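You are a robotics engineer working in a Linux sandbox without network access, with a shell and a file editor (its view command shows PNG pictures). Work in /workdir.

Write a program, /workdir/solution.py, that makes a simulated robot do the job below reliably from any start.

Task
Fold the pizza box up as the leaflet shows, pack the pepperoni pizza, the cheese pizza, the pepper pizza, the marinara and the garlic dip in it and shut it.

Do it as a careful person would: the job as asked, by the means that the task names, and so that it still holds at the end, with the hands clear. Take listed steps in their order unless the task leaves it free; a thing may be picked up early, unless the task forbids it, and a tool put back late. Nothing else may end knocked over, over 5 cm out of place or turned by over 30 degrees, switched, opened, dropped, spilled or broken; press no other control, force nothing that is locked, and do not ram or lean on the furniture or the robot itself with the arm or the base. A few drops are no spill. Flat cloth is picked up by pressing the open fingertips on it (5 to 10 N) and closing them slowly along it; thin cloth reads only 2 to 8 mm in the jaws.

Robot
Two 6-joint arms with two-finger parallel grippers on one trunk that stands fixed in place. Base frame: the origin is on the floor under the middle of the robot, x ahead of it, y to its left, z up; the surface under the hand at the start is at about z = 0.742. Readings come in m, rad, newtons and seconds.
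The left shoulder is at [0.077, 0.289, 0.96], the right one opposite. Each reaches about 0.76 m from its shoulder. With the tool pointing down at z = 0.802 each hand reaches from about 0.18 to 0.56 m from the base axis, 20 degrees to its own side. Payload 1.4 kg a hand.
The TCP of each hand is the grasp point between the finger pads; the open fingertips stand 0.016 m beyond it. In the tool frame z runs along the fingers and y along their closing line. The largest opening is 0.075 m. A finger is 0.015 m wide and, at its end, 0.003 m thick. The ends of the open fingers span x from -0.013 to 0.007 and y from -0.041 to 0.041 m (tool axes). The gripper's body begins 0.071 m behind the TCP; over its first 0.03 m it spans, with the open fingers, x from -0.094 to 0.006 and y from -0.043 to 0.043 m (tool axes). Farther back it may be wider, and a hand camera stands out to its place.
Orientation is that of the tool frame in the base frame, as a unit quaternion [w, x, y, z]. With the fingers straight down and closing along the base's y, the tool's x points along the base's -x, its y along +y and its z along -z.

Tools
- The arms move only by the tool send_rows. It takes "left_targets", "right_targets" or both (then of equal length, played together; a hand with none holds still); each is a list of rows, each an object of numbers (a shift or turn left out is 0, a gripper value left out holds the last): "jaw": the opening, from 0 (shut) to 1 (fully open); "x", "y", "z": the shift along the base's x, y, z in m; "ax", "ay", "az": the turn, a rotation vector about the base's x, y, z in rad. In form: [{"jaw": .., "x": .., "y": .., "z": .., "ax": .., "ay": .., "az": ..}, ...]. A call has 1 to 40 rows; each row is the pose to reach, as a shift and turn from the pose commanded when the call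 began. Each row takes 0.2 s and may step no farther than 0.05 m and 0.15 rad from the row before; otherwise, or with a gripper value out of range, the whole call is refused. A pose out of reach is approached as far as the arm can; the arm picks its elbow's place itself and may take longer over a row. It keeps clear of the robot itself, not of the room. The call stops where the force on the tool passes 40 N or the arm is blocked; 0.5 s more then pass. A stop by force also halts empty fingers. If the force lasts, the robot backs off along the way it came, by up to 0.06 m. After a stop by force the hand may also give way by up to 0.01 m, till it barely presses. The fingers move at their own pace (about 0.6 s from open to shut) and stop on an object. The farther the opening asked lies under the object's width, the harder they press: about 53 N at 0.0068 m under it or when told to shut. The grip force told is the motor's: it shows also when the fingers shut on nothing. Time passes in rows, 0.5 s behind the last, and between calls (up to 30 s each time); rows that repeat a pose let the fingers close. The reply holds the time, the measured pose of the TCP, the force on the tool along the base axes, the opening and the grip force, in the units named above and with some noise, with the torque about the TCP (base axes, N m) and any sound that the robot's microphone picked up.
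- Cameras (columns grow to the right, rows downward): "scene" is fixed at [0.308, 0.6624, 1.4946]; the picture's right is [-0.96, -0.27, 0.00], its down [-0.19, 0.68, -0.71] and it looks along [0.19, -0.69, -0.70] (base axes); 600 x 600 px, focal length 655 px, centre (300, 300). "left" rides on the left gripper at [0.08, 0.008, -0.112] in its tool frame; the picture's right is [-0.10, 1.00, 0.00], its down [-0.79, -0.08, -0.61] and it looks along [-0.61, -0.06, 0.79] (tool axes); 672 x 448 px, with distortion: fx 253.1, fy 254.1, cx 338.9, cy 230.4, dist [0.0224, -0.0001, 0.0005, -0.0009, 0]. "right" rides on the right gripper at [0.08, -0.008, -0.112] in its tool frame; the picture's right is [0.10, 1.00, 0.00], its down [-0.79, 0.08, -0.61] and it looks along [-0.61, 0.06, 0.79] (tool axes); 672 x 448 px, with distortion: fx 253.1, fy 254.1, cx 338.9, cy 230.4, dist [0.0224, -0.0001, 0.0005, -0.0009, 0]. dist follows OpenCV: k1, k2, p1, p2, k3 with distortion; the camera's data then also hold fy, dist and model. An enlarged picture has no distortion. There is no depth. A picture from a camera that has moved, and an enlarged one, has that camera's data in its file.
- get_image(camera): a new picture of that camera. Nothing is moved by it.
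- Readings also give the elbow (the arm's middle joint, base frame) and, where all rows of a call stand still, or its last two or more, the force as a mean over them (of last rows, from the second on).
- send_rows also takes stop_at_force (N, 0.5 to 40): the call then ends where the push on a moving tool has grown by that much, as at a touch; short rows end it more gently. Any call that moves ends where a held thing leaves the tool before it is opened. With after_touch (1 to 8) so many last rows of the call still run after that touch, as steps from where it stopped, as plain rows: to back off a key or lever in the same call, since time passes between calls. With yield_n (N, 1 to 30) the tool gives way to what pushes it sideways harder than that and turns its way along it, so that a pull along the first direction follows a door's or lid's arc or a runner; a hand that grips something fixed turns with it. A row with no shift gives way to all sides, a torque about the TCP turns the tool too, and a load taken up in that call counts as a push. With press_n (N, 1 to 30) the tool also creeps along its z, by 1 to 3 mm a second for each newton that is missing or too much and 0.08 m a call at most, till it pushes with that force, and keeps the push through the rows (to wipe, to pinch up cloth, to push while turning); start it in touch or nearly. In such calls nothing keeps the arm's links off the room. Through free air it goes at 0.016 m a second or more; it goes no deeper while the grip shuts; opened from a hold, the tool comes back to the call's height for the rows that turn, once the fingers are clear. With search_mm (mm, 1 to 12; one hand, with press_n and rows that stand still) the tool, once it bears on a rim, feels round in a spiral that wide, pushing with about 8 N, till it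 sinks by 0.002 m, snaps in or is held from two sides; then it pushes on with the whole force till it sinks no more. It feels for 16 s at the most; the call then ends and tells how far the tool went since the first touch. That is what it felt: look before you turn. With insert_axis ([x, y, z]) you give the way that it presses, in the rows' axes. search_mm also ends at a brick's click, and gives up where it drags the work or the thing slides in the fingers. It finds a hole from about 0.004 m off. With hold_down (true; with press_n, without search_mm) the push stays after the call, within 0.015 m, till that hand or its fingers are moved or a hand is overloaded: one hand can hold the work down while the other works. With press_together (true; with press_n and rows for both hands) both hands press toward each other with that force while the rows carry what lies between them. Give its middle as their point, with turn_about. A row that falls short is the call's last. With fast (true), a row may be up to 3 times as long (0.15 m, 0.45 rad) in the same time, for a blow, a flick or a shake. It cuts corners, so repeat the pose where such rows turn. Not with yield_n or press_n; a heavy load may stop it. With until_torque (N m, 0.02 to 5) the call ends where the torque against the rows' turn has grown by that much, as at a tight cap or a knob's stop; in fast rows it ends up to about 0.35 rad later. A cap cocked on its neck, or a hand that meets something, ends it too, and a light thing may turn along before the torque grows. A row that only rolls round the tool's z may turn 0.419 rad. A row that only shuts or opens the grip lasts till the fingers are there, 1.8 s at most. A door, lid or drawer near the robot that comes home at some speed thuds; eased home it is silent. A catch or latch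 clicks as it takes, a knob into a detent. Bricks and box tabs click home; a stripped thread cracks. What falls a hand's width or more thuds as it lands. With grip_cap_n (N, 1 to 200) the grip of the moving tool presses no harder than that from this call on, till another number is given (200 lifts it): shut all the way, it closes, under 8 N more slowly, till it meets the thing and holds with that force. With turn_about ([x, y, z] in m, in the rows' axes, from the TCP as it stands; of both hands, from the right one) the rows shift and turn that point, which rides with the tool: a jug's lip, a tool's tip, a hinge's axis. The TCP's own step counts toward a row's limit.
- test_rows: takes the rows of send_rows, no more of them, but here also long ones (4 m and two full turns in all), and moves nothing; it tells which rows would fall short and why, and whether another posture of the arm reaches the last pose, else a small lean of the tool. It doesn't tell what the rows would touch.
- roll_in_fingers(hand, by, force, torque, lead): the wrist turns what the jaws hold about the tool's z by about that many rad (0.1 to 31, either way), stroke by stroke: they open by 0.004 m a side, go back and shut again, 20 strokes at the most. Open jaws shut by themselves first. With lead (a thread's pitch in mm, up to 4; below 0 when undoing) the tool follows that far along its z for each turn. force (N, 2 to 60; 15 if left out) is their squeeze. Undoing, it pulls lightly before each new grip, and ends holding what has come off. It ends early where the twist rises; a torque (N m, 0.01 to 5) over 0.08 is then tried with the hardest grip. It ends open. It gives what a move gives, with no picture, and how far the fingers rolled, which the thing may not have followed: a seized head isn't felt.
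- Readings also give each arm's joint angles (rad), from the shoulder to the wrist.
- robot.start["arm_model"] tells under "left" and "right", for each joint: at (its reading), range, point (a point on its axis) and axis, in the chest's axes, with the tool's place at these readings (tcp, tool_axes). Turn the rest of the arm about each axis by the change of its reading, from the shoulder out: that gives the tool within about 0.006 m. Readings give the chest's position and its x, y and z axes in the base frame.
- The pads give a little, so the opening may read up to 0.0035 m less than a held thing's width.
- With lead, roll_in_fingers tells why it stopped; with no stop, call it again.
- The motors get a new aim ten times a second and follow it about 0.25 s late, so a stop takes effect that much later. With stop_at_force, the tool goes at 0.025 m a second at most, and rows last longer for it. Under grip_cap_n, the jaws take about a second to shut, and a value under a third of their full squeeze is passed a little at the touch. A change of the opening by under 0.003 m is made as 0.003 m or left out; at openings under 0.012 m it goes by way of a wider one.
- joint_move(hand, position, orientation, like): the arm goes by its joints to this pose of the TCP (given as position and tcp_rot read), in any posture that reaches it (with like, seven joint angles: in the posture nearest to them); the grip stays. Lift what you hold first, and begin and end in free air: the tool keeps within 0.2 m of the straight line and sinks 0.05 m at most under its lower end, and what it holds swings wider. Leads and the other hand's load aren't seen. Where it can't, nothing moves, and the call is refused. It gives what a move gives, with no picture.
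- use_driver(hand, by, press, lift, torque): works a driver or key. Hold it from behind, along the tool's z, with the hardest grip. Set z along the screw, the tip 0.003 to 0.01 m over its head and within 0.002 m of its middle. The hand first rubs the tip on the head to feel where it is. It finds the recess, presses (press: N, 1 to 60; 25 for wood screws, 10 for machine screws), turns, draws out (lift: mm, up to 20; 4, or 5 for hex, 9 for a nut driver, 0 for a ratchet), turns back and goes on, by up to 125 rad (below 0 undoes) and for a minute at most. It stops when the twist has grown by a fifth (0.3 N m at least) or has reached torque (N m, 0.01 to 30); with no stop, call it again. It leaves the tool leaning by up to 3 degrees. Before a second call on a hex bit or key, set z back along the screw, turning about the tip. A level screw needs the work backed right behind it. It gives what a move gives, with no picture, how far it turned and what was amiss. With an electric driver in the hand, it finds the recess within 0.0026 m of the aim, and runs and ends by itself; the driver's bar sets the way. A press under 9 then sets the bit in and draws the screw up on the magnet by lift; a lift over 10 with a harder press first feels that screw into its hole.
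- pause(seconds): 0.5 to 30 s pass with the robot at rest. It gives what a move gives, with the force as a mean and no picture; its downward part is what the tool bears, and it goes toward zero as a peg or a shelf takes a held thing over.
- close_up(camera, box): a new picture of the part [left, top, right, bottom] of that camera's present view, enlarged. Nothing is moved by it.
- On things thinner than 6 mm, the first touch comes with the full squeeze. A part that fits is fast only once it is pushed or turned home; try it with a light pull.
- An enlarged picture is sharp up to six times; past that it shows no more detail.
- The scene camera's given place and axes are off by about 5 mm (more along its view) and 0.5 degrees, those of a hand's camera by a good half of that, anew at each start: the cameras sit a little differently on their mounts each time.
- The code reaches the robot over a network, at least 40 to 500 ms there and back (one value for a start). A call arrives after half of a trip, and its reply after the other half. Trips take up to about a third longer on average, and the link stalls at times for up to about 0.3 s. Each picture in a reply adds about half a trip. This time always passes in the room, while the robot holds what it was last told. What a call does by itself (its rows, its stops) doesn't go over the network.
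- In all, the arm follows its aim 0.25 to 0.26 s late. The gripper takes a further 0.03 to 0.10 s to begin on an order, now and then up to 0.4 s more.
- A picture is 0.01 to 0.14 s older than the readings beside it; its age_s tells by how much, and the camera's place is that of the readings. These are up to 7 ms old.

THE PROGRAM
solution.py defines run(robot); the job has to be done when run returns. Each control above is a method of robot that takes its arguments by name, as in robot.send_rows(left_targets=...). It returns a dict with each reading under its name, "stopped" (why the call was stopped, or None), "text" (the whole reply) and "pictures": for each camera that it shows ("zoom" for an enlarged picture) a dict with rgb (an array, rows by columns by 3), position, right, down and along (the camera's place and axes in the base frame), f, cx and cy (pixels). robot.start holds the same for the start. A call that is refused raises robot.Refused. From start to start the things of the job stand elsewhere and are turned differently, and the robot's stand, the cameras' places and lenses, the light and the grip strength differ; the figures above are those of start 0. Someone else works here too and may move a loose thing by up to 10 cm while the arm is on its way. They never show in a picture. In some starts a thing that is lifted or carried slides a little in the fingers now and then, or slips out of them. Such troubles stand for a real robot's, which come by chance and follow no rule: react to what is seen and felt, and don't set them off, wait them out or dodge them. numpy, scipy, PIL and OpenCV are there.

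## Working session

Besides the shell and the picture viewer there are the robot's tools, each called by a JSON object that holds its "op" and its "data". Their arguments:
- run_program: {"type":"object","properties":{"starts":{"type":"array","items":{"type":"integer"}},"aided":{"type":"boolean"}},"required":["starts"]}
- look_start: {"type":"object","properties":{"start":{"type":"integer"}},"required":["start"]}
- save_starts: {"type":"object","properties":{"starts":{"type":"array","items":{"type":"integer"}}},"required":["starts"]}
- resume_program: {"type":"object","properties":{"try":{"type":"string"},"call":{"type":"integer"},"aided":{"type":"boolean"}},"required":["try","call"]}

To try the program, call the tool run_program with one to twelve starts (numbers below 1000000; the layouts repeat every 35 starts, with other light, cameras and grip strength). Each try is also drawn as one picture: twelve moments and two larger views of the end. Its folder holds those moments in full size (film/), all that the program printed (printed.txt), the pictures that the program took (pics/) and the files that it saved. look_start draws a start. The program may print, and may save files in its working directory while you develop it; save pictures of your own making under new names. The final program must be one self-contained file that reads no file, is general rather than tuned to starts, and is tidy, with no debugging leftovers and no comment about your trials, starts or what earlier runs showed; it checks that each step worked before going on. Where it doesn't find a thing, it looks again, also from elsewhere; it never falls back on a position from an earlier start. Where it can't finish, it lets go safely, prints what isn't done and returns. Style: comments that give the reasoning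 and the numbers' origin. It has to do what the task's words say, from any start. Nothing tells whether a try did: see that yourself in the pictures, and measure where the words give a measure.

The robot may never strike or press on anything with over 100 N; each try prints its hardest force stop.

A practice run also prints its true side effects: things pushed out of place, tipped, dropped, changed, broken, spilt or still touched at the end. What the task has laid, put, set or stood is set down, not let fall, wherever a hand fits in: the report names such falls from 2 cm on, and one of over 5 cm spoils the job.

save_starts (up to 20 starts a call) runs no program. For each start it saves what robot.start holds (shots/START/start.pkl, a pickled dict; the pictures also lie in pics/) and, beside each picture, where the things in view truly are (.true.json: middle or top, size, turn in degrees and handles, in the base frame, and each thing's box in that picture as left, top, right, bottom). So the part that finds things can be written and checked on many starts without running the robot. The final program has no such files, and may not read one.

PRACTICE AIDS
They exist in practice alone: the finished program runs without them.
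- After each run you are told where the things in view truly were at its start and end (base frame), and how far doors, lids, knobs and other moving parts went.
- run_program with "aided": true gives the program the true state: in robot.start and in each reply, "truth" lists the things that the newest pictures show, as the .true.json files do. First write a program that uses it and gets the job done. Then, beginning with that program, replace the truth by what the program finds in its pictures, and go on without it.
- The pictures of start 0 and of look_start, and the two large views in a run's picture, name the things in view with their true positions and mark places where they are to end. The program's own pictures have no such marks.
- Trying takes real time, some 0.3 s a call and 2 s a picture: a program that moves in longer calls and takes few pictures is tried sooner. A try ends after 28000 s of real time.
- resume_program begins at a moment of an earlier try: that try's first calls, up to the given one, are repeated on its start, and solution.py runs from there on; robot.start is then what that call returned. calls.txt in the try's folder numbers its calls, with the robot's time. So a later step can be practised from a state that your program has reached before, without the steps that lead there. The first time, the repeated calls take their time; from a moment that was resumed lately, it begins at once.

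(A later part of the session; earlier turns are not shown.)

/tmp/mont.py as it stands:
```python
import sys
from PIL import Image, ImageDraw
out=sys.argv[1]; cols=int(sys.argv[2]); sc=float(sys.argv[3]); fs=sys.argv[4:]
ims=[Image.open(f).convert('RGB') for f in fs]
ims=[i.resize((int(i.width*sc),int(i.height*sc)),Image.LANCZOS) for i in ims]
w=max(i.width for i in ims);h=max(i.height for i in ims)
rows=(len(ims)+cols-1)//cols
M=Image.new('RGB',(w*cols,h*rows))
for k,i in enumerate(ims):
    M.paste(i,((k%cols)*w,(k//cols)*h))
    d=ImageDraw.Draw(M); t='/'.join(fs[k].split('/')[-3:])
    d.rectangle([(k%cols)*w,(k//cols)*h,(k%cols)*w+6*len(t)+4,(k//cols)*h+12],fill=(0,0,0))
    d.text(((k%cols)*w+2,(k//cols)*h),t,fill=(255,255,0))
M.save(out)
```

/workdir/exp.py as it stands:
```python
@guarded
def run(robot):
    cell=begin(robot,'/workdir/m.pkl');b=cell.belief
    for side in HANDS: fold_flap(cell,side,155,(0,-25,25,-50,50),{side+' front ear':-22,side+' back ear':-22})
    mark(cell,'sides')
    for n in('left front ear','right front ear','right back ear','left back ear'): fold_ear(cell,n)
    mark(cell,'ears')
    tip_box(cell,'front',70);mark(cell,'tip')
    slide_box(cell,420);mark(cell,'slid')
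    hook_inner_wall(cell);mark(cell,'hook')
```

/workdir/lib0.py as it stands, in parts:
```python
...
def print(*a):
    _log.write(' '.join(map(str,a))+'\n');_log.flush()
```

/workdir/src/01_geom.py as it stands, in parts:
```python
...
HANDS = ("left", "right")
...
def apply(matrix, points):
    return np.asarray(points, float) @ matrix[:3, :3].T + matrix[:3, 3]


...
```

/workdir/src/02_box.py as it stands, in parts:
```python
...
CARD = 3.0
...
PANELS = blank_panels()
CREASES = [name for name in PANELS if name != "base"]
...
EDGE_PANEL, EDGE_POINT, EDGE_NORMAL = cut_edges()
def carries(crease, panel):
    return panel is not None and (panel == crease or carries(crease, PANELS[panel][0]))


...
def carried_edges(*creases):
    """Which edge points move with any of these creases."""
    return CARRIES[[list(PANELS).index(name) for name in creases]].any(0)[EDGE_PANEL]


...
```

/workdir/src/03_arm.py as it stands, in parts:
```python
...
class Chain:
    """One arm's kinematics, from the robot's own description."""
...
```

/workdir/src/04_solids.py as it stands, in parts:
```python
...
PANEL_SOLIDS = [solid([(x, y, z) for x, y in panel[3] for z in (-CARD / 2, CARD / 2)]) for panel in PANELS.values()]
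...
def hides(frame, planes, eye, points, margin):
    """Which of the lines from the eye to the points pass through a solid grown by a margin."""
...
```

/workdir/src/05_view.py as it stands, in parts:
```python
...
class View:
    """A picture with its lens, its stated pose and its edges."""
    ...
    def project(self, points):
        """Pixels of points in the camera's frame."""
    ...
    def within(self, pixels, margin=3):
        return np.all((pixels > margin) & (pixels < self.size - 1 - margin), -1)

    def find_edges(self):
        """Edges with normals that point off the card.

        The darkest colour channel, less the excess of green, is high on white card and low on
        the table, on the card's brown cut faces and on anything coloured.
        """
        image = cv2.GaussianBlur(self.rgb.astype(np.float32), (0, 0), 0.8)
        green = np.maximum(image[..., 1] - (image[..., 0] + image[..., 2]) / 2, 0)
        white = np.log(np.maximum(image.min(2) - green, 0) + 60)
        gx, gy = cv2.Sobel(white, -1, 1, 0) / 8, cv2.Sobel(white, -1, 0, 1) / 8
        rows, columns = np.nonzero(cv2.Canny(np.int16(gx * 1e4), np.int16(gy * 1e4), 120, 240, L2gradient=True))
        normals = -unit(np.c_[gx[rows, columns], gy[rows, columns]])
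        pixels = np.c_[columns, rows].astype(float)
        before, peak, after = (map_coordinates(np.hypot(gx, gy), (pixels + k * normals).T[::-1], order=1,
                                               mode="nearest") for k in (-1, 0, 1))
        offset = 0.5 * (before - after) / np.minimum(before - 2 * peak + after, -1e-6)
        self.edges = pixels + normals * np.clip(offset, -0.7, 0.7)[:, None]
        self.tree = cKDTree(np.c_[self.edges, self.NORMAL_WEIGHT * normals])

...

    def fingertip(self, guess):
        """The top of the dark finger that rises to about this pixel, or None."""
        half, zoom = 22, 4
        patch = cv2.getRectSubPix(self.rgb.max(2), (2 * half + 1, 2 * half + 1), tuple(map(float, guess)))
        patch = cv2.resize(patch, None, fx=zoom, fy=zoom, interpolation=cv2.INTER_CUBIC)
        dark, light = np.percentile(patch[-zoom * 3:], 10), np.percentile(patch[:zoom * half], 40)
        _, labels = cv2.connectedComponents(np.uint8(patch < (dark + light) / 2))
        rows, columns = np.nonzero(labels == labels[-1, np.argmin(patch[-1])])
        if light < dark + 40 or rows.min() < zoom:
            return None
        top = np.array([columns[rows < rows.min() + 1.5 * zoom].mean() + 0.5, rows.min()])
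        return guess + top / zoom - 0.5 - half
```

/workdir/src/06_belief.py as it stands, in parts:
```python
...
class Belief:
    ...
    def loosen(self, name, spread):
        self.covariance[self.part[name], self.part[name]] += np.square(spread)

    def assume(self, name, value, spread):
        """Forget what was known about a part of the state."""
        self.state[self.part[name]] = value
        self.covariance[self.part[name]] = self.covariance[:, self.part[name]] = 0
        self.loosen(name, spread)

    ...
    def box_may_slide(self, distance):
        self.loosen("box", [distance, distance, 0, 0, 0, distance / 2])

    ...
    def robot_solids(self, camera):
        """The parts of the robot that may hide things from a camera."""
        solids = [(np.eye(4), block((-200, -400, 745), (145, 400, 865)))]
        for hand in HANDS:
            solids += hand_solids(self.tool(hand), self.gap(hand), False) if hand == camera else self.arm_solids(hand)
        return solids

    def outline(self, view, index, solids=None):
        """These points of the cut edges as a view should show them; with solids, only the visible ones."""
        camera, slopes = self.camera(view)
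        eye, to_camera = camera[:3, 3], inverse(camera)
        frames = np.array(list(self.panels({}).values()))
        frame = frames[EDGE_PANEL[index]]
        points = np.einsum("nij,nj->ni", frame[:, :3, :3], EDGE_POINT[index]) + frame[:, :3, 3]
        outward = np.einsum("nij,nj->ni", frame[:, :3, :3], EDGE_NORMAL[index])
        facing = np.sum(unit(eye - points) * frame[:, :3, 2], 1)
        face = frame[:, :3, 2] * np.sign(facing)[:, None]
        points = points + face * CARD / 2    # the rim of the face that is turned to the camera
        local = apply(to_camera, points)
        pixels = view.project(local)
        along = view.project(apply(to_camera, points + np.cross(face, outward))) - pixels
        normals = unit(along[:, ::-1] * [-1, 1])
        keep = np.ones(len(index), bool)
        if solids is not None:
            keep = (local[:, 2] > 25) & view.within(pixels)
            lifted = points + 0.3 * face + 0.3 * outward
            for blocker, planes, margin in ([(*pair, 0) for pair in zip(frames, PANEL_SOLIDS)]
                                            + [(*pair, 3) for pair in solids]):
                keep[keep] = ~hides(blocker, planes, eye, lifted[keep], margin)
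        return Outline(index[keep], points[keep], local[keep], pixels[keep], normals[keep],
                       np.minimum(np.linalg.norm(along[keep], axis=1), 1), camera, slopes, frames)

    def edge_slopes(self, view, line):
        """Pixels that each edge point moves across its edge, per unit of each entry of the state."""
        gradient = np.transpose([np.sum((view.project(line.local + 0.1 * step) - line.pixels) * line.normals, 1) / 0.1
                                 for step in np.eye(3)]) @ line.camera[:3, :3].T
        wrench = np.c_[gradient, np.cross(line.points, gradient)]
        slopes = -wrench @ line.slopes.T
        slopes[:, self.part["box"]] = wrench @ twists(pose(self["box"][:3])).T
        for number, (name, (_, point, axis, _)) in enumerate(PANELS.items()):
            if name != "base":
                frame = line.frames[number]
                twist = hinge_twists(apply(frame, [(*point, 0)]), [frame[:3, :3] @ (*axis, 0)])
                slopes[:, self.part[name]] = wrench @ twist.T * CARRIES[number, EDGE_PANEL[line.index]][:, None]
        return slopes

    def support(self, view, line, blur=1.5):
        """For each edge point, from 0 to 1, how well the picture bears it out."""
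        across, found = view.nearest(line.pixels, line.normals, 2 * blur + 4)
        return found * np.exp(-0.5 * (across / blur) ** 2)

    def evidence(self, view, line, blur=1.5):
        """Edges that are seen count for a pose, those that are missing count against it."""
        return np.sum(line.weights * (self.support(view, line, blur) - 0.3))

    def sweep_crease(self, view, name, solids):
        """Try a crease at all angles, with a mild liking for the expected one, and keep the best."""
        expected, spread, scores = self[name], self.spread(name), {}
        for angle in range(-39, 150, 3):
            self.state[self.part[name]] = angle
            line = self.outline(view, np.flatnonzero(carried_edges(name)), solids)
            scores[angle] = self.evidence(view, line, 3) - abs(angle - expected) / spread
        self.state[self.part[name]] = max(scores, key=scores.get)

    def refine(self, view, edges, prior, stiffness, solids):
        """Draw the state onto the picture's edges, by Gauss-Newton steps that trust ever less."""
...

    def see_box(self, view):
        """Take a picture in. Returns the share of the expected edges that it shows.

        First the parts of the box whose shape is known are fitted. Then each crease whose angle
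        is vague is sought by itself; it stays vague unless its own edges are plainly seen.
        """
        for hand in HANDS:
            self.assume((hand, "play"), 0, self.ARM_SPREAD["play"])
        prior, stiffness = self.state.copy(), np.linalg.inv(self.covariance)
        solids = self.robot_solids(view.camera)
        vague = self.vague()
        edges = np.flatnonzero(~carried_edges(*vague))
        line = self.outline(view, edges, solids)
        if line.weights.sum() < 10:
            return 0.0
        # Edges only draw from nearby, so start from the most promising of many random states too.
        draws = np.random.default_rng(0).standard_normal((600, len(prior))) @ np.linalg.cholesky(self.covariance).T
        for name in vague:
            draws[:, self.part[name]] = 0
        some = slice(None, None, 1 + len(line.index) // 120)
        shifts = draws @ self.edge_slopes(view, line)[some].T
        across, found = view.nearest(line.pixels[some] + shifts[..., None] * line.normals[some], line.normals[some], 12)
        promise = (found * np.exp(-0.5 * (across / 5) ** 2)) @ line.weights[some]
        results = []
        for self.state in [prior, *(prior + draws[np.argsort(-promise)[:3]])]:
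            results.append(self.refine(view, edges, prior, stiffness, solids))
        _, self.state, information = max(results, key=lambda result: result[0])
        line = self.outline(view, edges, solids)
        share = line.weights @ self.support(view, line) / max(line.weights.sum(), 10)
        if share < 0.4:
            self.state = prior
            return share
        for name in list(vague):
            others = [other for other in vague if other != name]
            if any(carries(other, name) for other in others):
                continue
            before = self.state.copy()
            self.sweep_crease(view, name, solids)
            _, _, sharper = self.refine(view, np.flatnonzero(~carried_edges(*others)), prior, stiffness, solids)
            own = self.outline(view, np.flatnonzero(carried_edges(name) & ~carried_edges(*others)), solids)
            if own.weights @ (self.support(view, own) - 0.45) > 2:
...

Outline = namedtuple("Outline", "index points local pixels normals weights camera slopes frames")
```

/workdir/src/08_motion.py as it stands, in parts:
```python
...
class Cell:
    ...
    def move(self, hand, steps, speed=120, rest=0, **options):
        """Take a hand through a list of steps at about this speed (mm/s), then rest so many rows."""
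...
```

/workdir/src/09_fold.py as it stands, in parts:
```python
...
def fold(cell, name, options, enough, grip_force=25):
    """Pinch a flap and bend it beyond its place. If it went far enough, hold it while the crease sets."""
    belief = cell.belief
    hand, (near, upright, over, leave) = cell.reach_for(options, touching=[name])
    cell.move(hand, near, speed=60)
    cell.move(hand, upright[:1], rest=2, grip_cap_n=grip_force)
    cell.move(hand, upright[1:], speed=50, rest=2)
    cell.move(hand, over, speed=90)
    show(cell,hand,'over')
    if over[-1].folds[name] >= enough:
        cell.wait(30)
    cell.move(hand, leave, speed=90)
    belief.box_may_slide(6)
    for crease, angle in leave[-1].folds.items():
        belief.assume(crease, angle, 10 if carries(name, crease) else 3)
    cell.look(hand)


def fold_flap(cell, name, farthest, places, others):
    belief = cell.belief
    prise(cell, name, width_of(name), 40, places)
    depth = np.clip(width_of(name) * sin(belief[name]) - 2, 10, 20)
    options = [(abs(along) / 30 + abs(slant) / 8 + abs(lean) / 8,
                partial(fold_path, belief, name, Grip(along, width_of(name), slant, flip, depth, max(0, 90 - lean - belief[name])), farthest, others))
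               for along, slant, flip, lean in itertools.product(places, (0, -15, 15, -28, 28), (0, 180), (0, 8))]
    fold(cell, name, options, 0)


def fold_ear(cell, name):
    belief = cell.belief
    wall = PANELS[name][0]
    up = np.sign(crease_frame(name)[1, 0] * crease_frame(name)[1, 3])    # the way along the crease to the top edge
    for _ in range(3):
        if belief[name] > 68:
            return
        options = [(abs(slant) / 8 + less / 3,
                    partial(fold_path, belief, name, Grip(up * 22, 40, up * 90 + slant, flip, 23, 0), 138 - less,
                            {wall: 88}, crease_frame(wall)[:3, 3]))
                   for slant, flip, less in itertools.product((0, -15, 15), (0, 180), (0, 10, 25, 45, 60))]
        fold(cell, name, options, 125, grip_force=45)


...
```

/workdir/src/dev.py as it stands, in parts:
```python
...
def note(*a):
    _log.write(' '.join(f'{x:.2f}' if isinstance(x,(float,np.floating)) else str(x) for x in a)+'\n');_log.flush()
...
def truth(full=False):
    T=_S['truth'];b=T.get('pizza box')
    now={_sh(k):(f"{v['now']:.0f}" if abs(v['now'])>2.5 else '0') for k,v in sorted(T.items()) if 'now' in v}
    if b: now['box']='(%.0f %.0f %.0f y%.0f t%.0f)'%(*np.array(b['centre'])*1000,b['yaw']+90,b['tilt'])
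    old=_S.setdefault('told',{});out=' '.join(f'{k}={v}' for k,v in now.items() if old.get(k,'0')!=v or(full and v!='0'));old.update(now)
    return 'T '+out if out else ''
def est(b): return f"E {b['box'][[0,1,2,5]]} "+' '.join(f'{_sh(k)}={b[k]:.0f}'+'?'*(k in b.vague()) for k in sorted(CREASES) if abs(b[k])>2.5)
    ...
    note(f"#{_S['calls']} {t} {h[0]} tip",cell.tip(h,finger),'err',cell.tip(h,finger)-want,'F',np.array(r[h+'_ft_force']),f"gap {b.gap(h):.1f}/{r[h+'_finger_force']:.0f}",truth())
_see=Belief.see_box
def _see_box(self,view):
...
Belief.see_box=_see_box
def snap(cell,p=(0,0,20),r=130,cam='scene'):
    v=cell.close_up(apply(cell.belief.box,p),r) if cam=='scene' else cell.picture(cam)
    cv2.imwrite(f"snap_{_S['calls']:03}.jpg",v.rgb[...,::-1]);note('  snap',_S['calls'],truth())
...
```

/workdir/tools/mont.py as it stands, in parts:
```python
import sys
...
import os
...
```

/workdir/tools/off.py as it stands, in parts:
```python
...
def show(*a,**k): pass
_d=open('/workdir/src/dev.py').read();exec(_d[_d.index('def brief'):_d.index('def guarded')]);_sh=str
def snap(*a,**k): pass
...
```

View /workdir/v/m.png

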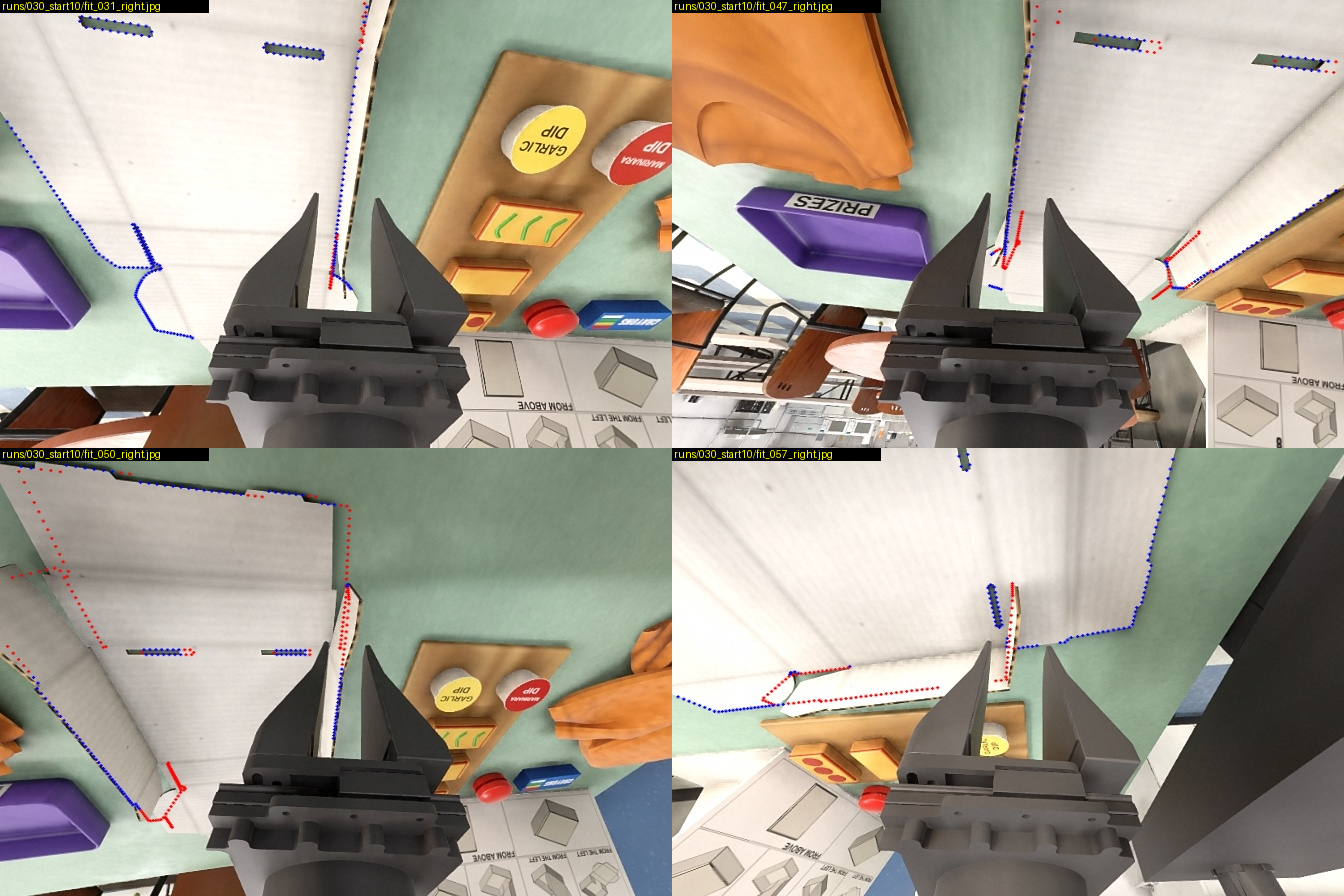

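```bash
cd /workdir && python3 - <<'E'
s=open('src/05_view.py').read()
old=s[s.index("        self.edges = pixels + normals"):s.index("    def fingertip")]
new='''        edges = np.c_[pixels + normals * np.clip(offset, -0.7, 0.7)[:, None], self.NORMAL_WEIGHT * normals]
        # Shading on card stays under this slope. Stronger edges are filed a second time, far from the rest.
        strong = edges[peak > 0.06]
        self.tree = cKDTree(np.r_[np.c_[edges, np.zeros(len(edges))], np.c_[strong, np.full(len(strong), 1000)]])

    def nearest(self, pixels, normals, strong, reach):
        """Distance across to the nearest edge of like direction and strength, and whether one is in reach."""
        kind = np.broadcast_to(np.c_[self.NORMAL_WEIGHT * normals, 1000 * strong], (*pixels.shape[:-1], 3))
        distance, index = self.tree.query(np.concatenate([pixels, kind], -1), distance_upper_bound=reach)
        found = np.isfinite(distance)
        across = np.sum((self.tree.data[np.where(found, index, 0), :2] - pixels) * normals, -1)
        return np.where(found, across, 0), found

'''
s=s.replace(old,new);open('src/05_view.py','w').write(s)
s=open('src/06_belief.py').read()
old=s[s.index("        keep = np.ones(len(index), bool)"):s.index("    def edge_slopes")]
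new='''        # Where the brown cut face shows, the edge is strong. Where it doesn't, card before card has no edge.
        cut = np.sum((view.project(apply(to_camera, points - face * CARD)) - pixels) * normals, 1)
        keep = np.ones(len(index), bool)
        if solids is not None:
            keep = (local[:, 2] > 25) & view.within(pixels)
            ends = points + 0.3 * face + 0.3 * outward
            for blocker, planes in solids:
                keep[keep] = ~hides(blocker, planes, eye, ends[keep], 3)
            ends[cut < 0.5] = (points + 3 * outward + (points + 3 * outward - eye))[cut < 0.5]
            for blocker, planes in zip(frames, PANEL_SOLIDS):
                keep[keep] = ~hides(blocker, planes, eye, ends[keep], 0)
        return Outline(index[keep], points[keep], local[keep], pixels[keep], normals[keep], cut[keep] > 1.2,
                       np.minimum(np.linalg.norm(along[keep], axis=1), 1), camera, slopes, frames)

'''
s=s.replace(old,new)
s=s.replace("view.nearest(line.pixels, line.normals, 2","view.nearest(line.pixels, line.normals, line.strong, 2")
s=s.replace("* line.normals[some], line.normals[some], 12)","* line.normals[some], line.normals[some],\n                                     line.strong[some], 12)")
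s=s.replace("pixels normals weights","pixels normals strong weights")
s=s.replace('''    def see_box(self, view):
        """Take a picture in. Returns the share of the expected edges that it shows.
''','''    def see_box(self, view):
        """Take a picture in if the box can be made to fit it, if need be by doubting all that was moved."""
        state, covariance = self.state, self.covariance
        for doubt in (0, 1):
            self.state, self.covariance = state.copy(), covariance.copy()
            self.box_may_slide(12 * doubt)
            for name in CREASES:
                if abs(self[name]) > 4:
                    self.loosen(name, 9 if doubt else 0.7)
            if self.fit(view) > 0.8:
                return True
        self.state, self.covariance = state, covariance
        return False

    def fit(self, view):
        """Returns the share of the expected edges that the picture shows.
''')
s=s.replace('''        if share < 0.4:
            self.state = prior
            return share
''','')
open('src/06_belief.py','w').write(s)
s=open('src/dev.py').read()
old=s[s.index("_see=Belief.see_box"):s.index("def snap")]
new='''_fit=Belief.fit
def _fit2(self,view):
    q=_fit(self,view);_S['q'].append(f'{q:.2f}')
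    im=view.rgb[...,::-1].copy();l=self.outline(view,np.arange(len(EDGE_POINT)),self.robot_solids(view.camera))
    for p,s in zip(l.pixels,self.support(view,l)): cv2.circle(im,(int(p[0]*8),int(p[1]*8)),7,(255,0,0) if s>.5 else (0,0,255),-1,cv2.LINE_AA,3)
    cv2.imwrite(f"fit_{_S['calls']:03}_{view.camera}.jpg",im)
    return q
Belief.fit=_fit2
_see=Belief.see_box
def _see_box(self,view):
    n=f"{_S['calls']:03}_{view.camera}";_S['q']=[]
    pre=(self.state.copy(),self.covariance.copy(),{k:v for k,v in self.reading.items() if k!='pictures'})
    _pk.dump((pre,{k:v for k,v in view.__dict__.items() if k!='tree'},_S['truth'],{k:v for k,v in _S['start'].items() if k!='pictures'}),open(f'look_{n}.pkl','wb'))
    ok=_see(self,view)
    note(f"  look {n} q={'/'.join(_S['q'])}",est(self) if ok else 'LOST',truth(True))
    return ok
Belief.see_box=_see_box
'''
s=s.replace(old,new);open('src/dev.py','w').write(s)
s=open('src/09_fold.py').read()
s=s.replace("(0, 180), (0, 10, 25, 45, 60))]","(0, 180), (0, 10, 25, 45, 60))\n                   if 0.64 * (138 - less) - 13 > belief[name] + 5 or less == 0]")
s=s.replace("    fold(cell, name, options, 0)","    fold(cell, name, options, 0, grip_force=40)")
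s=s.replace("cell.move(hand, upright[:1], rest=2, grip_cap_n=grip_force)","cell.move(hand, upright[:1], rest=2, grip_cap_n=25)").replace("cell.move(hand, upright[1:], speed=50, rest=2)\n    cell.move(hand, over, speed=90)","cell.move(hand, upright[1:], speed=50, rest=2)\n    cell.move(hand, over, speed=90, grip_cap_n=grip_force)")
open('src/09_fold.py','w').write(s)
E
sed -i "s/ear':-22/ear':-15/g" exp.py; ./mk
```

```text
(no output)
```

{"op": "resume_program", "data": {"try": "019_start10", "call": 15, "aided": true}}

```text
start 10: the program ran to its end; ended at 533 s after 129 calls; force stops 0; side effects: none; picture: runs/031_start10/film.png
truly, at the start (base frame, m): pizza box middle [0.381, -0.158, 0.737], turned -94.0 degrees; pepperoni pizza middle [0.582, 0.08, 0.753], turned -96.0 degrees; pizza box inside top [0.383, -0.158, 0.738], turned -94.0 degrees; cheese pizza middle [0.509, 0.088, 0.753], turned -94.0 degrees; pepper pizza middle [0.435, 0.096, 0.753], turned -97.0 degrees; marinara middle [0.368, 0.144, 0.754], turned -96.0 degrees; garlic dip middle [0.359, 0.065, 0.754], turned -96.0 degrees; orange t-shirt middle [0.399, 0.347, 0.762], its own corners (two of the hem, then the upper outer ends) [[0.416, 0.289, 0.741], [0.373, 0.32, 0.737], [0.434, 0.352, 0.736], [0.254, 0.362, 0.742]], the middle of its top edge [0.366, 0.391, 0.737], 20% lying open; pizza box left front ear middle [0.286, -0.036, 0.737], turned to -0.0 degrees (shut 90.0, open 0.0); pizza box wall top middle [0.252, -0.15, 0.737], turned to -0.0 degrees (shut 90.0, open 0.0); pizza box front wall middle [0.28, -0.152, 0.737], turned to -0.0 degrees (shut 90.0, open 0.0); pizza box inner wall middle [0.225, -0.148, 0.737], turned to 0.0 degrees (shut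 90.0, open 0.0); wooden serving board middle [0.468, 0.093, 0.739], turned -96.0 degrees; pizza box left side middle [0.388, -0.042, 0.737], turned to 0.0 degrees (shut 90.0, open 0.0); pizza box right front ear middle [0.271, -0.268, 0.737], turned to -0.0 degrees (shut 90.0, open 0.0); yo-yo middle [0.592, 0.209, 0.751], turned -96.0 degrees
truly, at the end (base frame, m): pizza box middle [0.41, -0.164, 0.737], turned -94.0 degrees; pepperoni pizza middle [0.582, 0.08, 0.753], turned -96.0 degrees; pizza box inside top [0.411, -0.164, 0.738], turned -94.0 degrees; cheese pizza middle [0.509, 0.088, 0.753], turned -94.0 degrees; pepper pizza middle [0.435, 0.096, 0.753], turned -97.0 degrees; marinara middle [0.368, 0.144, 0.754], turned -96.0 degrees; garlic dip middle [0.359, 0.065, 0.754], turned -96.0 degrees; pizza box inner wall middle [0.253, -0.154, 0.738], turned to 1.0 degrees (shut 90.0, open 0.0); pizza box wall top middle [0.281, -0.156, 0.737], turned to 0.8 degrees (shut 90.0, open 0.0); pizza box front wall middle [0.309, -0.158, 0.737], turned to 0.5 degrees (shut 90.0, open 0.0); pizza box right front ear middle [0.31, -0.235, 0.765], turned to 43.7 degrees (shut 90.0, open 0.0); pizza box left front ear middle [0.317, -0.052, 0.761], turned to -26.8 degrees (shut 90.0, open 0.0); orange t-shirt middle [0.399, 0.347, 0.762], its own corners (two of the hem, then the upper outer ends) [[0.416, 0.289, 0.741], [0.373, 0.32, 0.737], [0.434, 0.352, 0.736], [0.254, 0.362, 0.742]], the middle of its top edge [0.366, 0.391, 0.737], 20% lying open; pizza box left side middle [0.416, -0.072, 0.761], turned to 86.9 degrees (shut 90.0, open 0.0); pizza box right side middle [0.403, -0.261, 0.761], turned to 76.7 degrees (shut 90.0, open 0.0); folded orange t-shirt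 middle [0.283, -0.415, 0.766], turned -97.0 degrees
truly, parts that move: pizza box left front ear turns from 90 (shut) to 0 (open) degrees: -0 at the start, -49.2 to -0 on the way, -26.8 at the end; pizza box wall top turns from 90 (shut) to 0 (open) degrees: -0 at the start, -0 to 0.8 on the way, 0.8 at the end; pizza box front wall turns from 90 (shut) to 0 (open) degrees: -0 at the start, -0 to 15.3 on the way, 0.5 at the end; pizza box inner wall turns from 90 (shut) to 0 (open) degrees: 0 at the start, 0 to 1 on the way, 1 at the end; pizza box left side turns from 90 (shut) to 0 (open) degrees: 0 at the start, 0 to 153.4 on the way, 86.9 at the end; pizza box right front ear turns from 90 (shut) to 0 (open) degrees: -0 at the start, -39.9 to 90.1 on the way, 43.7 at the end; pizza box back wall turns from 90 (shut) to 0 (open) degrees: -0 at the start, -1.4 to 3.5 on the way, -0 at the end; pizza box left back ear turns from 90 (shut) to 0 (open) degrees: 0 at the start, -49.7 to 91.7 on the way, 44.8 at the end
```

```bash
cd /workdir && N=90 ./last
```

```text
runs/031_start10
chose right 0.1 prise_path (left 50 40 0 0 0)
  look 017_right q=0.98 E [ 380.7 -154.9  737.5   -3.6]  T box=(381 -158 737 y-4 t0)
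#19 caught r tip [  0.7 110.5  -1.9] err [ 0.7  5.5 -0.6] F [ 0.9  1.8 22.4] gap 59.4/11 T box=(381 -156 737 y-4 t0)
#20 lifted r tip [ -4.  100.1  14.5] err [-4.   4.5 -5.7] F [ 1.9  6.3 20.6] gap 50.7/6 T L=48 box=(381 -157 737 y-4 t0)
  look 022_right q=1.00 E [ 382.2 -157.6  737.5   -3.2] L=22 T L=20 box=(382 -161 737 y-3 t0)
chose right 1.0 fold_path (left (0 50 0 0 17 60) 155 {lfe:-15 lbe:-15})
  look 024_right q=0.96 E [ 381.9 -157.6  737.2   -3.1] L=21 T L=20 box=(382 -161 737 y-3 t0)
#28 over r tip [-0.1 64.6 23.1] err [-0.1  3.   9.2] F [ 0.1 -1.1  5.7] gap 4.6/53 T L=144 lbe=-13 lfe=-13 box=(384 -160 737 y-3 t0)
  look 031_right q=0.94 E [ 384.4 -158.8  737.3   -3.4] L=90 T L=92 lbe=-27 lfe=-27 box=(383 -161 737 y-3 t0)
chose right 19.1 prise_path (right 50 40 0 0 180)
  look 033_right q=0.88 E [ 384.  -158.   737.2   -3.5] L=90 T box=(383 -161 737 y-3 t0)
#35 caught r tip [   1.8 -110.6   -1.8] err [ 1.8 -5.6 -0.5] F [-0.5 -2.  23.9] gap 60.3/12 
#36 lifted r tip [  3.3 -99.1  16.6] err [ 3.3 -3.6 -3.6] F [ 0.8 -4.2 22. ] gap 51.2/6 T R=49 box=(383 -160 737 y-4 t0)
  look 038_right q=0.00/0.00 LOST T L=91 R=21 box=(383 -158 737 y-4 t0)
chose right 18.3 fold_path (right (0 50 15 180 15 62) 155 {rfe:-15 rbe:-15})
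  look 040_right q=0.80 E [ 383.8 -154.2  737.    -3.8] L=90 R=20 T R=21 box=(383 -158 737 y-4 t0)
#44 over r tip [  6.7 -58.6  29.3] err [ 2.9  1.  14.4] F [-2.7 -1.2  6.1] gap 4.2/53 T R=142 rbe=-9 rfe=-9 box=(384 -153 740 y-4 t2)
  look 047_right q=0.83 E [ 379.7 -152.3  736.9   -2.9] L=90 R=86 T L=91 R=87 rbe=-21 rfe=-21 box=(379 -156 737 y-3 t0)
MARK sides call 48 t 166.80
chose right 11.3 fold_path (left front ear (22 40 90 0 23 0) 128 {L:88} (0 92 0))
  look 050_right q=0.79/0.99 E [ 379.5 -151.7  736.7   -3. ] L=91 R=128 T L=91 lbe=-27 lfe=-26 R=87 rfe=-21 box=(379 -156 737 y-3 t0)
#54 over r tip [-73.6  45.9   8.4] err [-24.7 -15.  -17.5] F [ 0.7  0.4 -0.5] gap 0.4/0 T L=81 lfe=-27 box=(380 -156 737 y-3 t0)
  look 057_right q=0.66/0.98 E [ 379.7 -153.6  737.    -3.3] L=81 lfe=77? R=128? T L=81 lbe=-27 lfe=-27 R=87 rfe=-21 box=(380 -156 737 y-3 t0)
chose right 64.3 fold_path (right front ear (-22 40 -105 180 23 0) 78 {R:88} (0 -92 0))
  look 059_right q=0.97 E [ 380.7 -154.6  737.    -3.3] L=81 lfe=77? R=124 T L=81 lfe=-27 R=87 rbe=-21 rfe=-21 box=(380 -156 737 y-3 t0)
#63 over r tip [-111.3  -55.    18. ] err [-28.2  -7.6  -9.1] F [ 0.1  0.3 -0.9] gap 0.0/40 T R=78 box=(377 -162 737 y-2 t0)
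  look 065_right q=0.87 E [ 377.1 -158.   737.3   -1.9] L=81 lfe=77? R=124 rfe=47? T L=81 lfe=-27 R=78 rfe=-21 box=(377 -162 737 y-2 t0)
chose right 278.9 fold_path (right front ear (-22 40 -105 0 23 0) 138 {R:88} (0 -92 0))
  look 067_right q=0.81 E [ 377.3 -158.4  737.5   -1.9] L=81 lfe=77? R=124 rfe=47? T L=81 lfe=-27 R=78 rfe=-21 box=(377 -162 737 y-2 t0)
#71 over r tip [-69.  -64.8  15.1] err [-29.7  -3.2 -11.5] F [-0.1  0.   0.6] gap 0.0/41 T box=(374 -164 737 y-2 t0)
  look 074_right q=0.63/0.96 E [ 374.6 -161.1  738.1   -1.9] L=79 lfe=77? R=78 rfe=-21 T L=81 lfe=-27 R=78 rfe=-21 box=(375 -164 737 y-2 t0)
chose right 20.0 fold_path (right front ear (-22 40 -90 180 23 0) 93 {R:88} (0 -92 0))
  look 076_right q=0.97 E [ 375.1 -161.2  738.3   -2. ] L=80 lfe=77? R=79 rfe=-21 T lfe=-27 R=78 rbe=-21 rfe=-21 box=(375 -164 737 y-2 t0)
#80 over r tip [-78.1 -51.3  24. ] err [-6.7  1.2 -2.1] F [1.3 0.1 5.3] gap 2.2/53 T R=89 rfe=90 box=(373 -170 737 y-4 t0)
  look 082_right q=0.88 E [ 373.1 -166.8  738.4   -4. ] L=80 lfe=77? R=79 rfe=45 T lfe=-27 R=88 rfe=44 box=(373 -170 737 y-4 t0)
chose right 3.3 fold_path (right back ear (22 40 90 180 23 0) 128 {R:88} (0 -92 0))
  look 084_right q=0.56/0.94 E [ 373.3 -165.   738.    -4.2] L=80? lfe=77? R=79? rfe=45? T R=88 rbe=-21 rfe=44 box=(373 -170 737 y-4 t0)
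#88 over r tip [ 51.8 -60.2  23.7] err [ 2.9  0.6 -2.2] F [3.4 0.9 5.7] gap 2.2/53 T R=90 rbe=125 box=(368 -172 737 y0 t0)
  look 091_right q=0.96 E [ 368.2 -169.   737.6   -0.3] L=81 lfe=-27 R=89 rbe=73 rfe=44 T L=81 lbe=-27 R=89 rbe=73 rfe=44 box=(368 -172 737 y0 t0)
chose right 21.9 fold_path (left back ear (-22 40 -105 0 23 0) 78 {L:88} (0 92 0))
  look 093_right q=0.86 E [ 368.2 -168.7  737.3   -0.2] L=80 lfe=-27 R=88 rbe=74 rfe=44 T L=81 lbe=-27 lfe=-27 rbe=73 box=(368 -172 737 y0 t0)
#97 over r tip [83.5 36.6  8. ] err [  0.4 -10.8 -19.1] F [ 0.   0.4 -0.5] gap 0.0/40 T L=92 lbe=-21 R=88 box=(367 -172 737 y0 t0)
  look 099_right q=0.72/0.77 LOST T L=92 lbe=-21 lfe=-27 rbe=73 box=(367 -172 737 y0 t0)
chose right 2.7 fold_path (left back ear (-22 40 -75 180 23 0) 138 {L:88} (0 92 0))
  look 101_right q=0.92 E [ 366.9 -170.3  737.    -0.4] L=79 lbe=47? lfe=-27 R=88 rbe=72 rfe=44 T L=92 lbe=-21 R=88 rbe=73 box=(367 -172 737 y0 t0)
#105 over r tip [36.7 56.2  7.7] err [-11.5 -13.5 -18.6] F [1.4 0.4 0. ] gap 0.0/0 T L=89 lbe=-23
  look 108_right q=0.78/0.97 E [ 367.8 -169.3  736.9   -0.4] L=89 lbe=-22 lfe=-27 R=88? rbe=72? rfe=44? T L=89 lbe=-23 lfe=-27 R=88 rbe=73 box=(367 -172 737 y0 t0)
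chose right 21.0 fold_path (left back ear (-22 40 -90 0 23 0) 93 {L:88} (0 92 0))
  look 110_right q=0.97 E [ 368.9 -169.4  737.    -0.8] L=89 lbe=-22 lfe=-27 R=88? rbe=72? rfe=44? T L=89 lbe=-23 lfe=-27 rbe=73 box=(367 -172 737 y0 t0)
#114 over r tip [74.1 52.3 20.4] err [ 2.7 -0.1 -5.8] F [2.1 0.1 6.6] gap 2.2/53 T lbe=92 box=(368 -173 737 y-2 t0)
  look 116_right q=0.97 E [ 364.7 -167.1  737.    -2.7] L=88 lbe=44 lfe=-27 R=88 rbe=75 rfe=44? T L=88 lbe=45 lfe=-27 R=88 rbe=73 box=(363 -170 737 y-2 t0)
MARK ears call 117 t 462.80
chose left 9.8 tip_path (left (35 50 -30 0 28 0) front 50)
  look 120_left q=0.75/0.70 LOST T L=88 lbe=45 lfe=-27 R=88 rbe=73 box=(363 -170 737 y-2 t0)
#123 tipped l tip [-11.4  85.9 127.5] err [ 3.7 -6.5 15.2] F [ 0.7 -0.4  5.1] gap 2.1/54 T front=15 L=85 lfe=-39 R=78 box=(328 -180 813 y-3 t39)
  snap 124 
  look 126_left q=0.71/0.85 E [ 354.3 -171.7  736.9   -3.3] front=19? L=87 lbe=44? lfe=-27? R=76 rbe=79 rfe=44? T front=0 L=87 lbe=45 lfe=-27 R=78 rbe=73 box=(352 -175 737 y-4 t0)
MARK tip call 127 t 490.80
chose right 0.2 slide_path (right (-35 50 0 180 25 0) (420 -157 737))
  look 130_right q=0.96 E [ 352.6 -169.7  737.1   -3.5] front=19? L=88 lbe=46 lfe=-27? R=77 rbe=79 rfe=44? T lbe=45 R=78 rbe=73 rfe=44 box=(352 -175 737 y-4 t0)
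  look 134_right q=0.92 E [ 411.3 -161.3  737.    -3.6] front=19? L=87 lbe=47 lfe=-27? R=76 rbe=78 rfe=44? T lbe=45 R=77 rbe=73 rfe=44 box=(410 -164 737 y-4 t0)
MARK slid call 135 t 508.80
chose right 25.0 fold_path (inner (0 47 0 0 17 71) 95 {front:19})
  look 137_right q=0.99 E [ 409.5 -160.   736.9   -3.6] L=87 lbe=47 lfe=-26 R=77 rbe=78 rfe=45 T L=87 lbe=45 lfe=-27 R=77 rbe=73 rfe=44 box=(410 -164 737 y-4 t0)
  TEXT right hand out of reach, approached as far as the arm can: row 6 (row 6: the arm would meet the robot's body; short by 0.004 m and 0.017 rad)
#141 over r tip [-128.8   -2.1   83.3] err [-11.4  -2.1  37.9] F [-2.  -0.7  0.3] gap 0.0/41 
  look 143_right q=0.95 E [ 409.7 -160.8  737.1   -3.7] inner=3 L=87 lbe=47 lfe=-26 R=77 rbe=77 rfe=45 T L=87 lfe=-27 R=77 rbe=73 rfe=44 box=(410 -164 737 y-4 t0)
MARK hook call 144 t 532.80
0
```

```bash
cd /workdir && python3 - <<'E'
s=open('src/06_belief.py').read()
s=s.replace("scores[angle] = self.evidence(view, line, 3) - abs(angle - expected) / spread","scores[angle] = self.evidence(view, line, 3) - 3 * np.log1p(0.5 * ((angle - expected) / spread) ** 2)")
old=s[s.index("    def see_box(self, view):"):s.index("Outline = namedtuple")]
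new='''    def fit(self, view, solids):
        """Fit the parts of the box whose shape is known, then seek each vague crease by itself.

        A crease stays vague unless its own edges are plainly seen.
        """
        for hand in HANDS:
            self.assume((hand, "play"), 0, self.ARM_SPREAD["play"])
        prior, stiffness = self.state.copy(), np.linalg.inv(self.covariance)
        vague = self.vague()
        edges = np.flatnonzero(~carried_edges(*vague))
        line = self.outline(view, edges, solids)
        # Edges only draw from nearby, so start from the most promising of many random states too.
        draws = np.random.default_rng(0).standard_normal((600, len(prior))) @ np.linalg.cholesky(self.covariance).T
        for name in vague:
            draws[:, self.part[name]] = 0
        some = slice(None, None, 1 + len(line.index) // 120)
        shifts = draws @ self.edge_slopes(view, line)[some].T
        across, found = view.nearest(line.pixels[some] + shifts[..., None] * line.normals[some], line.normals[some],
                                     line.strong[some], 12)
        promise = (found * np.exp(-0.5 * (across / 5) ** 2)) @ line.weights[some]
        results = []
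        for self.state in [prior, *(prior + draws[np.argsort(-promise)[:3]])]:
            results.append(self.refine(view, edges, prior, stiffness, solids))
        _, self.state, information = max(results, key=lambda result: result[0])
        for name in list(vague):
            others = [other for other in vague if other != name]
            if any(carries(other, name) for other in others):
                continue
            before = self.state.copy()
            self.sweep_crease(view, name, solids)
            _, _, sharper = self.refine(view, np.flatnonzero(~carried_edges(*others)), prior, stiffness, solids)
            own = self.outline(view, np.flatnonzero(carried_edges(name) & ~carried_edges(*others)), solids)
            if own.weights @ (self.support(view, own) - 0.45) > 2:
                vague, information = others, sharper
            else:
                self.state = before
        self.covariance = np.linalg.inv(information)
        self.covariance = (self.covariance + self.covariance.T) / 2

    def see_box(self, view):
        """Take a picture in if the box can be made to fit it, and tell whether it could.

        The crease of a panel whose edges are missing is doubted and sought anew; failing that,
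        the box's place is doubted.
        """
        state, covariance, vague = self.state, self.covariance, self.vague()
        solids, fits = self.robot_solids(view.camera), []
        for slide in (0, 12):
            doubted = []
            for _ in range(3):
                self.state, self.covariance = state.copy(), covariance.copy()
                self.box_may_slide(slide)
                for name in CREASES:    # bent creases creep a little
                    self.loosen(name, 10 if name in doubted else 0.7 * (abs(self[name]) > 4))
                self.fit(view, solids)
                line = self.outline(view, np.flatnonzero(~carried_edges(*set(vague) & set(self.vague()))), solids)
                due, seen = (np.bincount(EDGE_PANEL[line.index], weights, len(PANELS))
                             for weights in (line.weights, line.weights * self.support(view, line)))
                self.share=seen.sum()/max(due.sum(),1);self.doubted=doubted;tell_fit(self,view)
                if seen.sum() > max(0.75 * due.sum(), 15):
                    fits.append((seen.sum() - 0.3 * due.sum() - 2 * len(doubted), self.state, self.covariance))
                missing = [name for name, lacking in zip(CREASES, (0.5 * due - seen)[1:]) if lacking > 2]
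                if set(missing) <= set(doubted):
                    break
                doubted += missing
            if fits:
                break
        _, self.state, self.covariance = max(fits, key=lambda fit: fit[0], default=(0, state, covariance))
        return bool(fits)


'''
s=s.replace(old,new);open('src/06_belief.py','w').write(s)
s=open('src/dev.py').read()
s=s.replace('''_fit=Belief.fit
def _fit2(self,view):
    q=_fit(self,view);_S['q'].append(f'{q:.2f}')
''','''def tell_fit(self,view):
    _S['q'].append(f'{self.share:.2f}'+','.join(map(_sh,self.doubted)))
''').replace('''    return q
Belief.fit=_fit2
''','')
open('src/dev.py','w').write(s)
E
cat tools/load.py
cat > tools/replay.py <<'E'
# replay.py glob... : refits saved looks with the present code; the prior's creases are put at the truth +- noise with -t
exec(open('/workdir/tools/load.py').read())
import sys,glob,time
def _sh(n): return {'left':'L','right':'R'}.get(n,''.join(w[0] for w in n.split()) if ' ' in n else n)
Q=[]
def tell_fit(self,view): Q.append(f'{self.share:.2f}'+','.join(map(_sh,self.doubted)))
def load_look(f):
    (x,P,reading),v,T,start=pickle.load(open(f,'rb'))
    view=View.__new__(View);view.__dict__.update(v);view.find_edges()
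    b=Belief(start,{h:Chain(start,h) for h in HANDS});b.state,b.covariance,b.reading=x,P,reading
    return b,view,T
def overlay(b,view):
    im=view.rgb[...,::-1].copy();l=b.outline(view,np.arange(len(EDGE_POINT)),b.robot_solids(view.camera))
    for p,s in zip(l.pixels,b.support(view,l)): cv2.circle(im,(int(p[0]*8),int(p[1]*8)),7,(255,0,0) if s>.5 else (0,0,255),-1,cv2.LINE_AA,3)
    return im
if __name__=='__main__':
  for f in sys.argv[1:]:
    b,view,T=load_look(f);Q.clear();t=time.time();ok=b.see_box(view)
    print(f[-13:-4],'/'.join(Q),ok,f'{time.time()-t:.1f}s',' '.join(f"{_sh(k)}={b[k]:.0f}{'?'*(k in b.vague())}({T[k]['now']:.0f})" for k in CREASES if k in T and (abs(b[k]-T[k]['now'])>3 or k in b.vague())))
    cv2.imwrite('/workdir/v/re_'+f[-13:-4].strip('_')+'.jpg',overlay(b,view))
E
python3 tools/replay.py runs/031_start10/look_*.pkl
```

```text
import glob,pickle,os,sys,time
exec(''.join(open(f).read() for f in sorted(glob.glob('/workdir/src/[0-9]*.py'))))
np.set_printoptions(precision=1,suppress=True,linewidth=200)
note=print
def recs(d):
    f=open(d+'/rec.pkl','rb');R=[]
    while True:
        try: R.append(pickle.load(f))
        except EOFError: return R
def newest(): return max(glob.glob('/workdir/runs/*'),key=os.path.getmtime)
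017_right 0.98 True 0.1s 
022_right 0.98 True 0.2s 
024_right 0.96 True 0.1s 
031_right 0.90 True 0.3s lbe=-0(-27) lfe=0(-27)
033_right 0.88/0.99lbe True 0.4s 
038_right 0.99 True 0.2s 
040_right 0.86/0.98lbe True 0.7s 
047_right 0.84/0.92lbe True 0.7s rbe=-0(-21) rfe=0(-21)
050_right 0.79/0.86rbe,rfe True 0.6s lbe=-0(-27) lfe=0(-26)
057_right 0.66/0.99L,lbe True 0.8s lfe=77?(-27) R=128(87) rfe=0(-21)
059_right 0.89 True 0.4s lfe=77?(-27) R=124(87) rbe=-0(-21) rfe=0(-21)
065_right 0.87/0.97R True 1.0s lfe=77?(-27) R=136(78) rfe=47?(-21)
067_right 0.81/0.94R True 0.9s lfe=77?(-27) R=108(78) rfe=47?(-21)
074_right 0.63/0.96lbe,R True 1.1s lfe=77?(-27)
076_right 0.97 True 0.3s lfe=77?(-27) rbe=-0(-21)
082_right 0.85/0.96lbe,R True 1.1s lfe=77?(-27)
084_right 0.56/0.70lbe,rbe/0.86lbe,rbe,R,rbe True 1.4s R=72(88) rbe=-0?(-21)
091_right 0.95/0.97lbe True 2.0s 
093_right 0.86/0.90lbe True 0.4s lbe=-23(-27)
099_right 0.72/0.87back,L True 0.9s 
101_right 0.92 True 0.3s L=79(92) lbe=47?(-21)
108_right 0.78/0.97L True 0.7s lbe=83?(-23)
110_right 0.97 True 0.3s rbe=72?(73)
116_right 0.94 True 0.7s 
_120_left 0.75/0.75back True 0.7s 
_126_left 0.71/0.71back,rbe/0.71/0.71back,rbe False 2.1s front=19?(0) R=88(78)
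130_right 0.94 True 0.7s front=19?(0) rbe=79(73) rfe=44?(44)
134_right 0.92 True 0.5s front=19?(0) rbe=78(73) rfe=44?(44)
137_right 0.97 True 0.5s rbe=78(73)
143_right 0.96 True 0.3s rbe=77(73)
```

```bash
cd /workdir && python3 tools/mont.py v/m.png 2 0.9 v/re_120_left.jpg v/re_126_left.jpg
```

```text
(no output)
```

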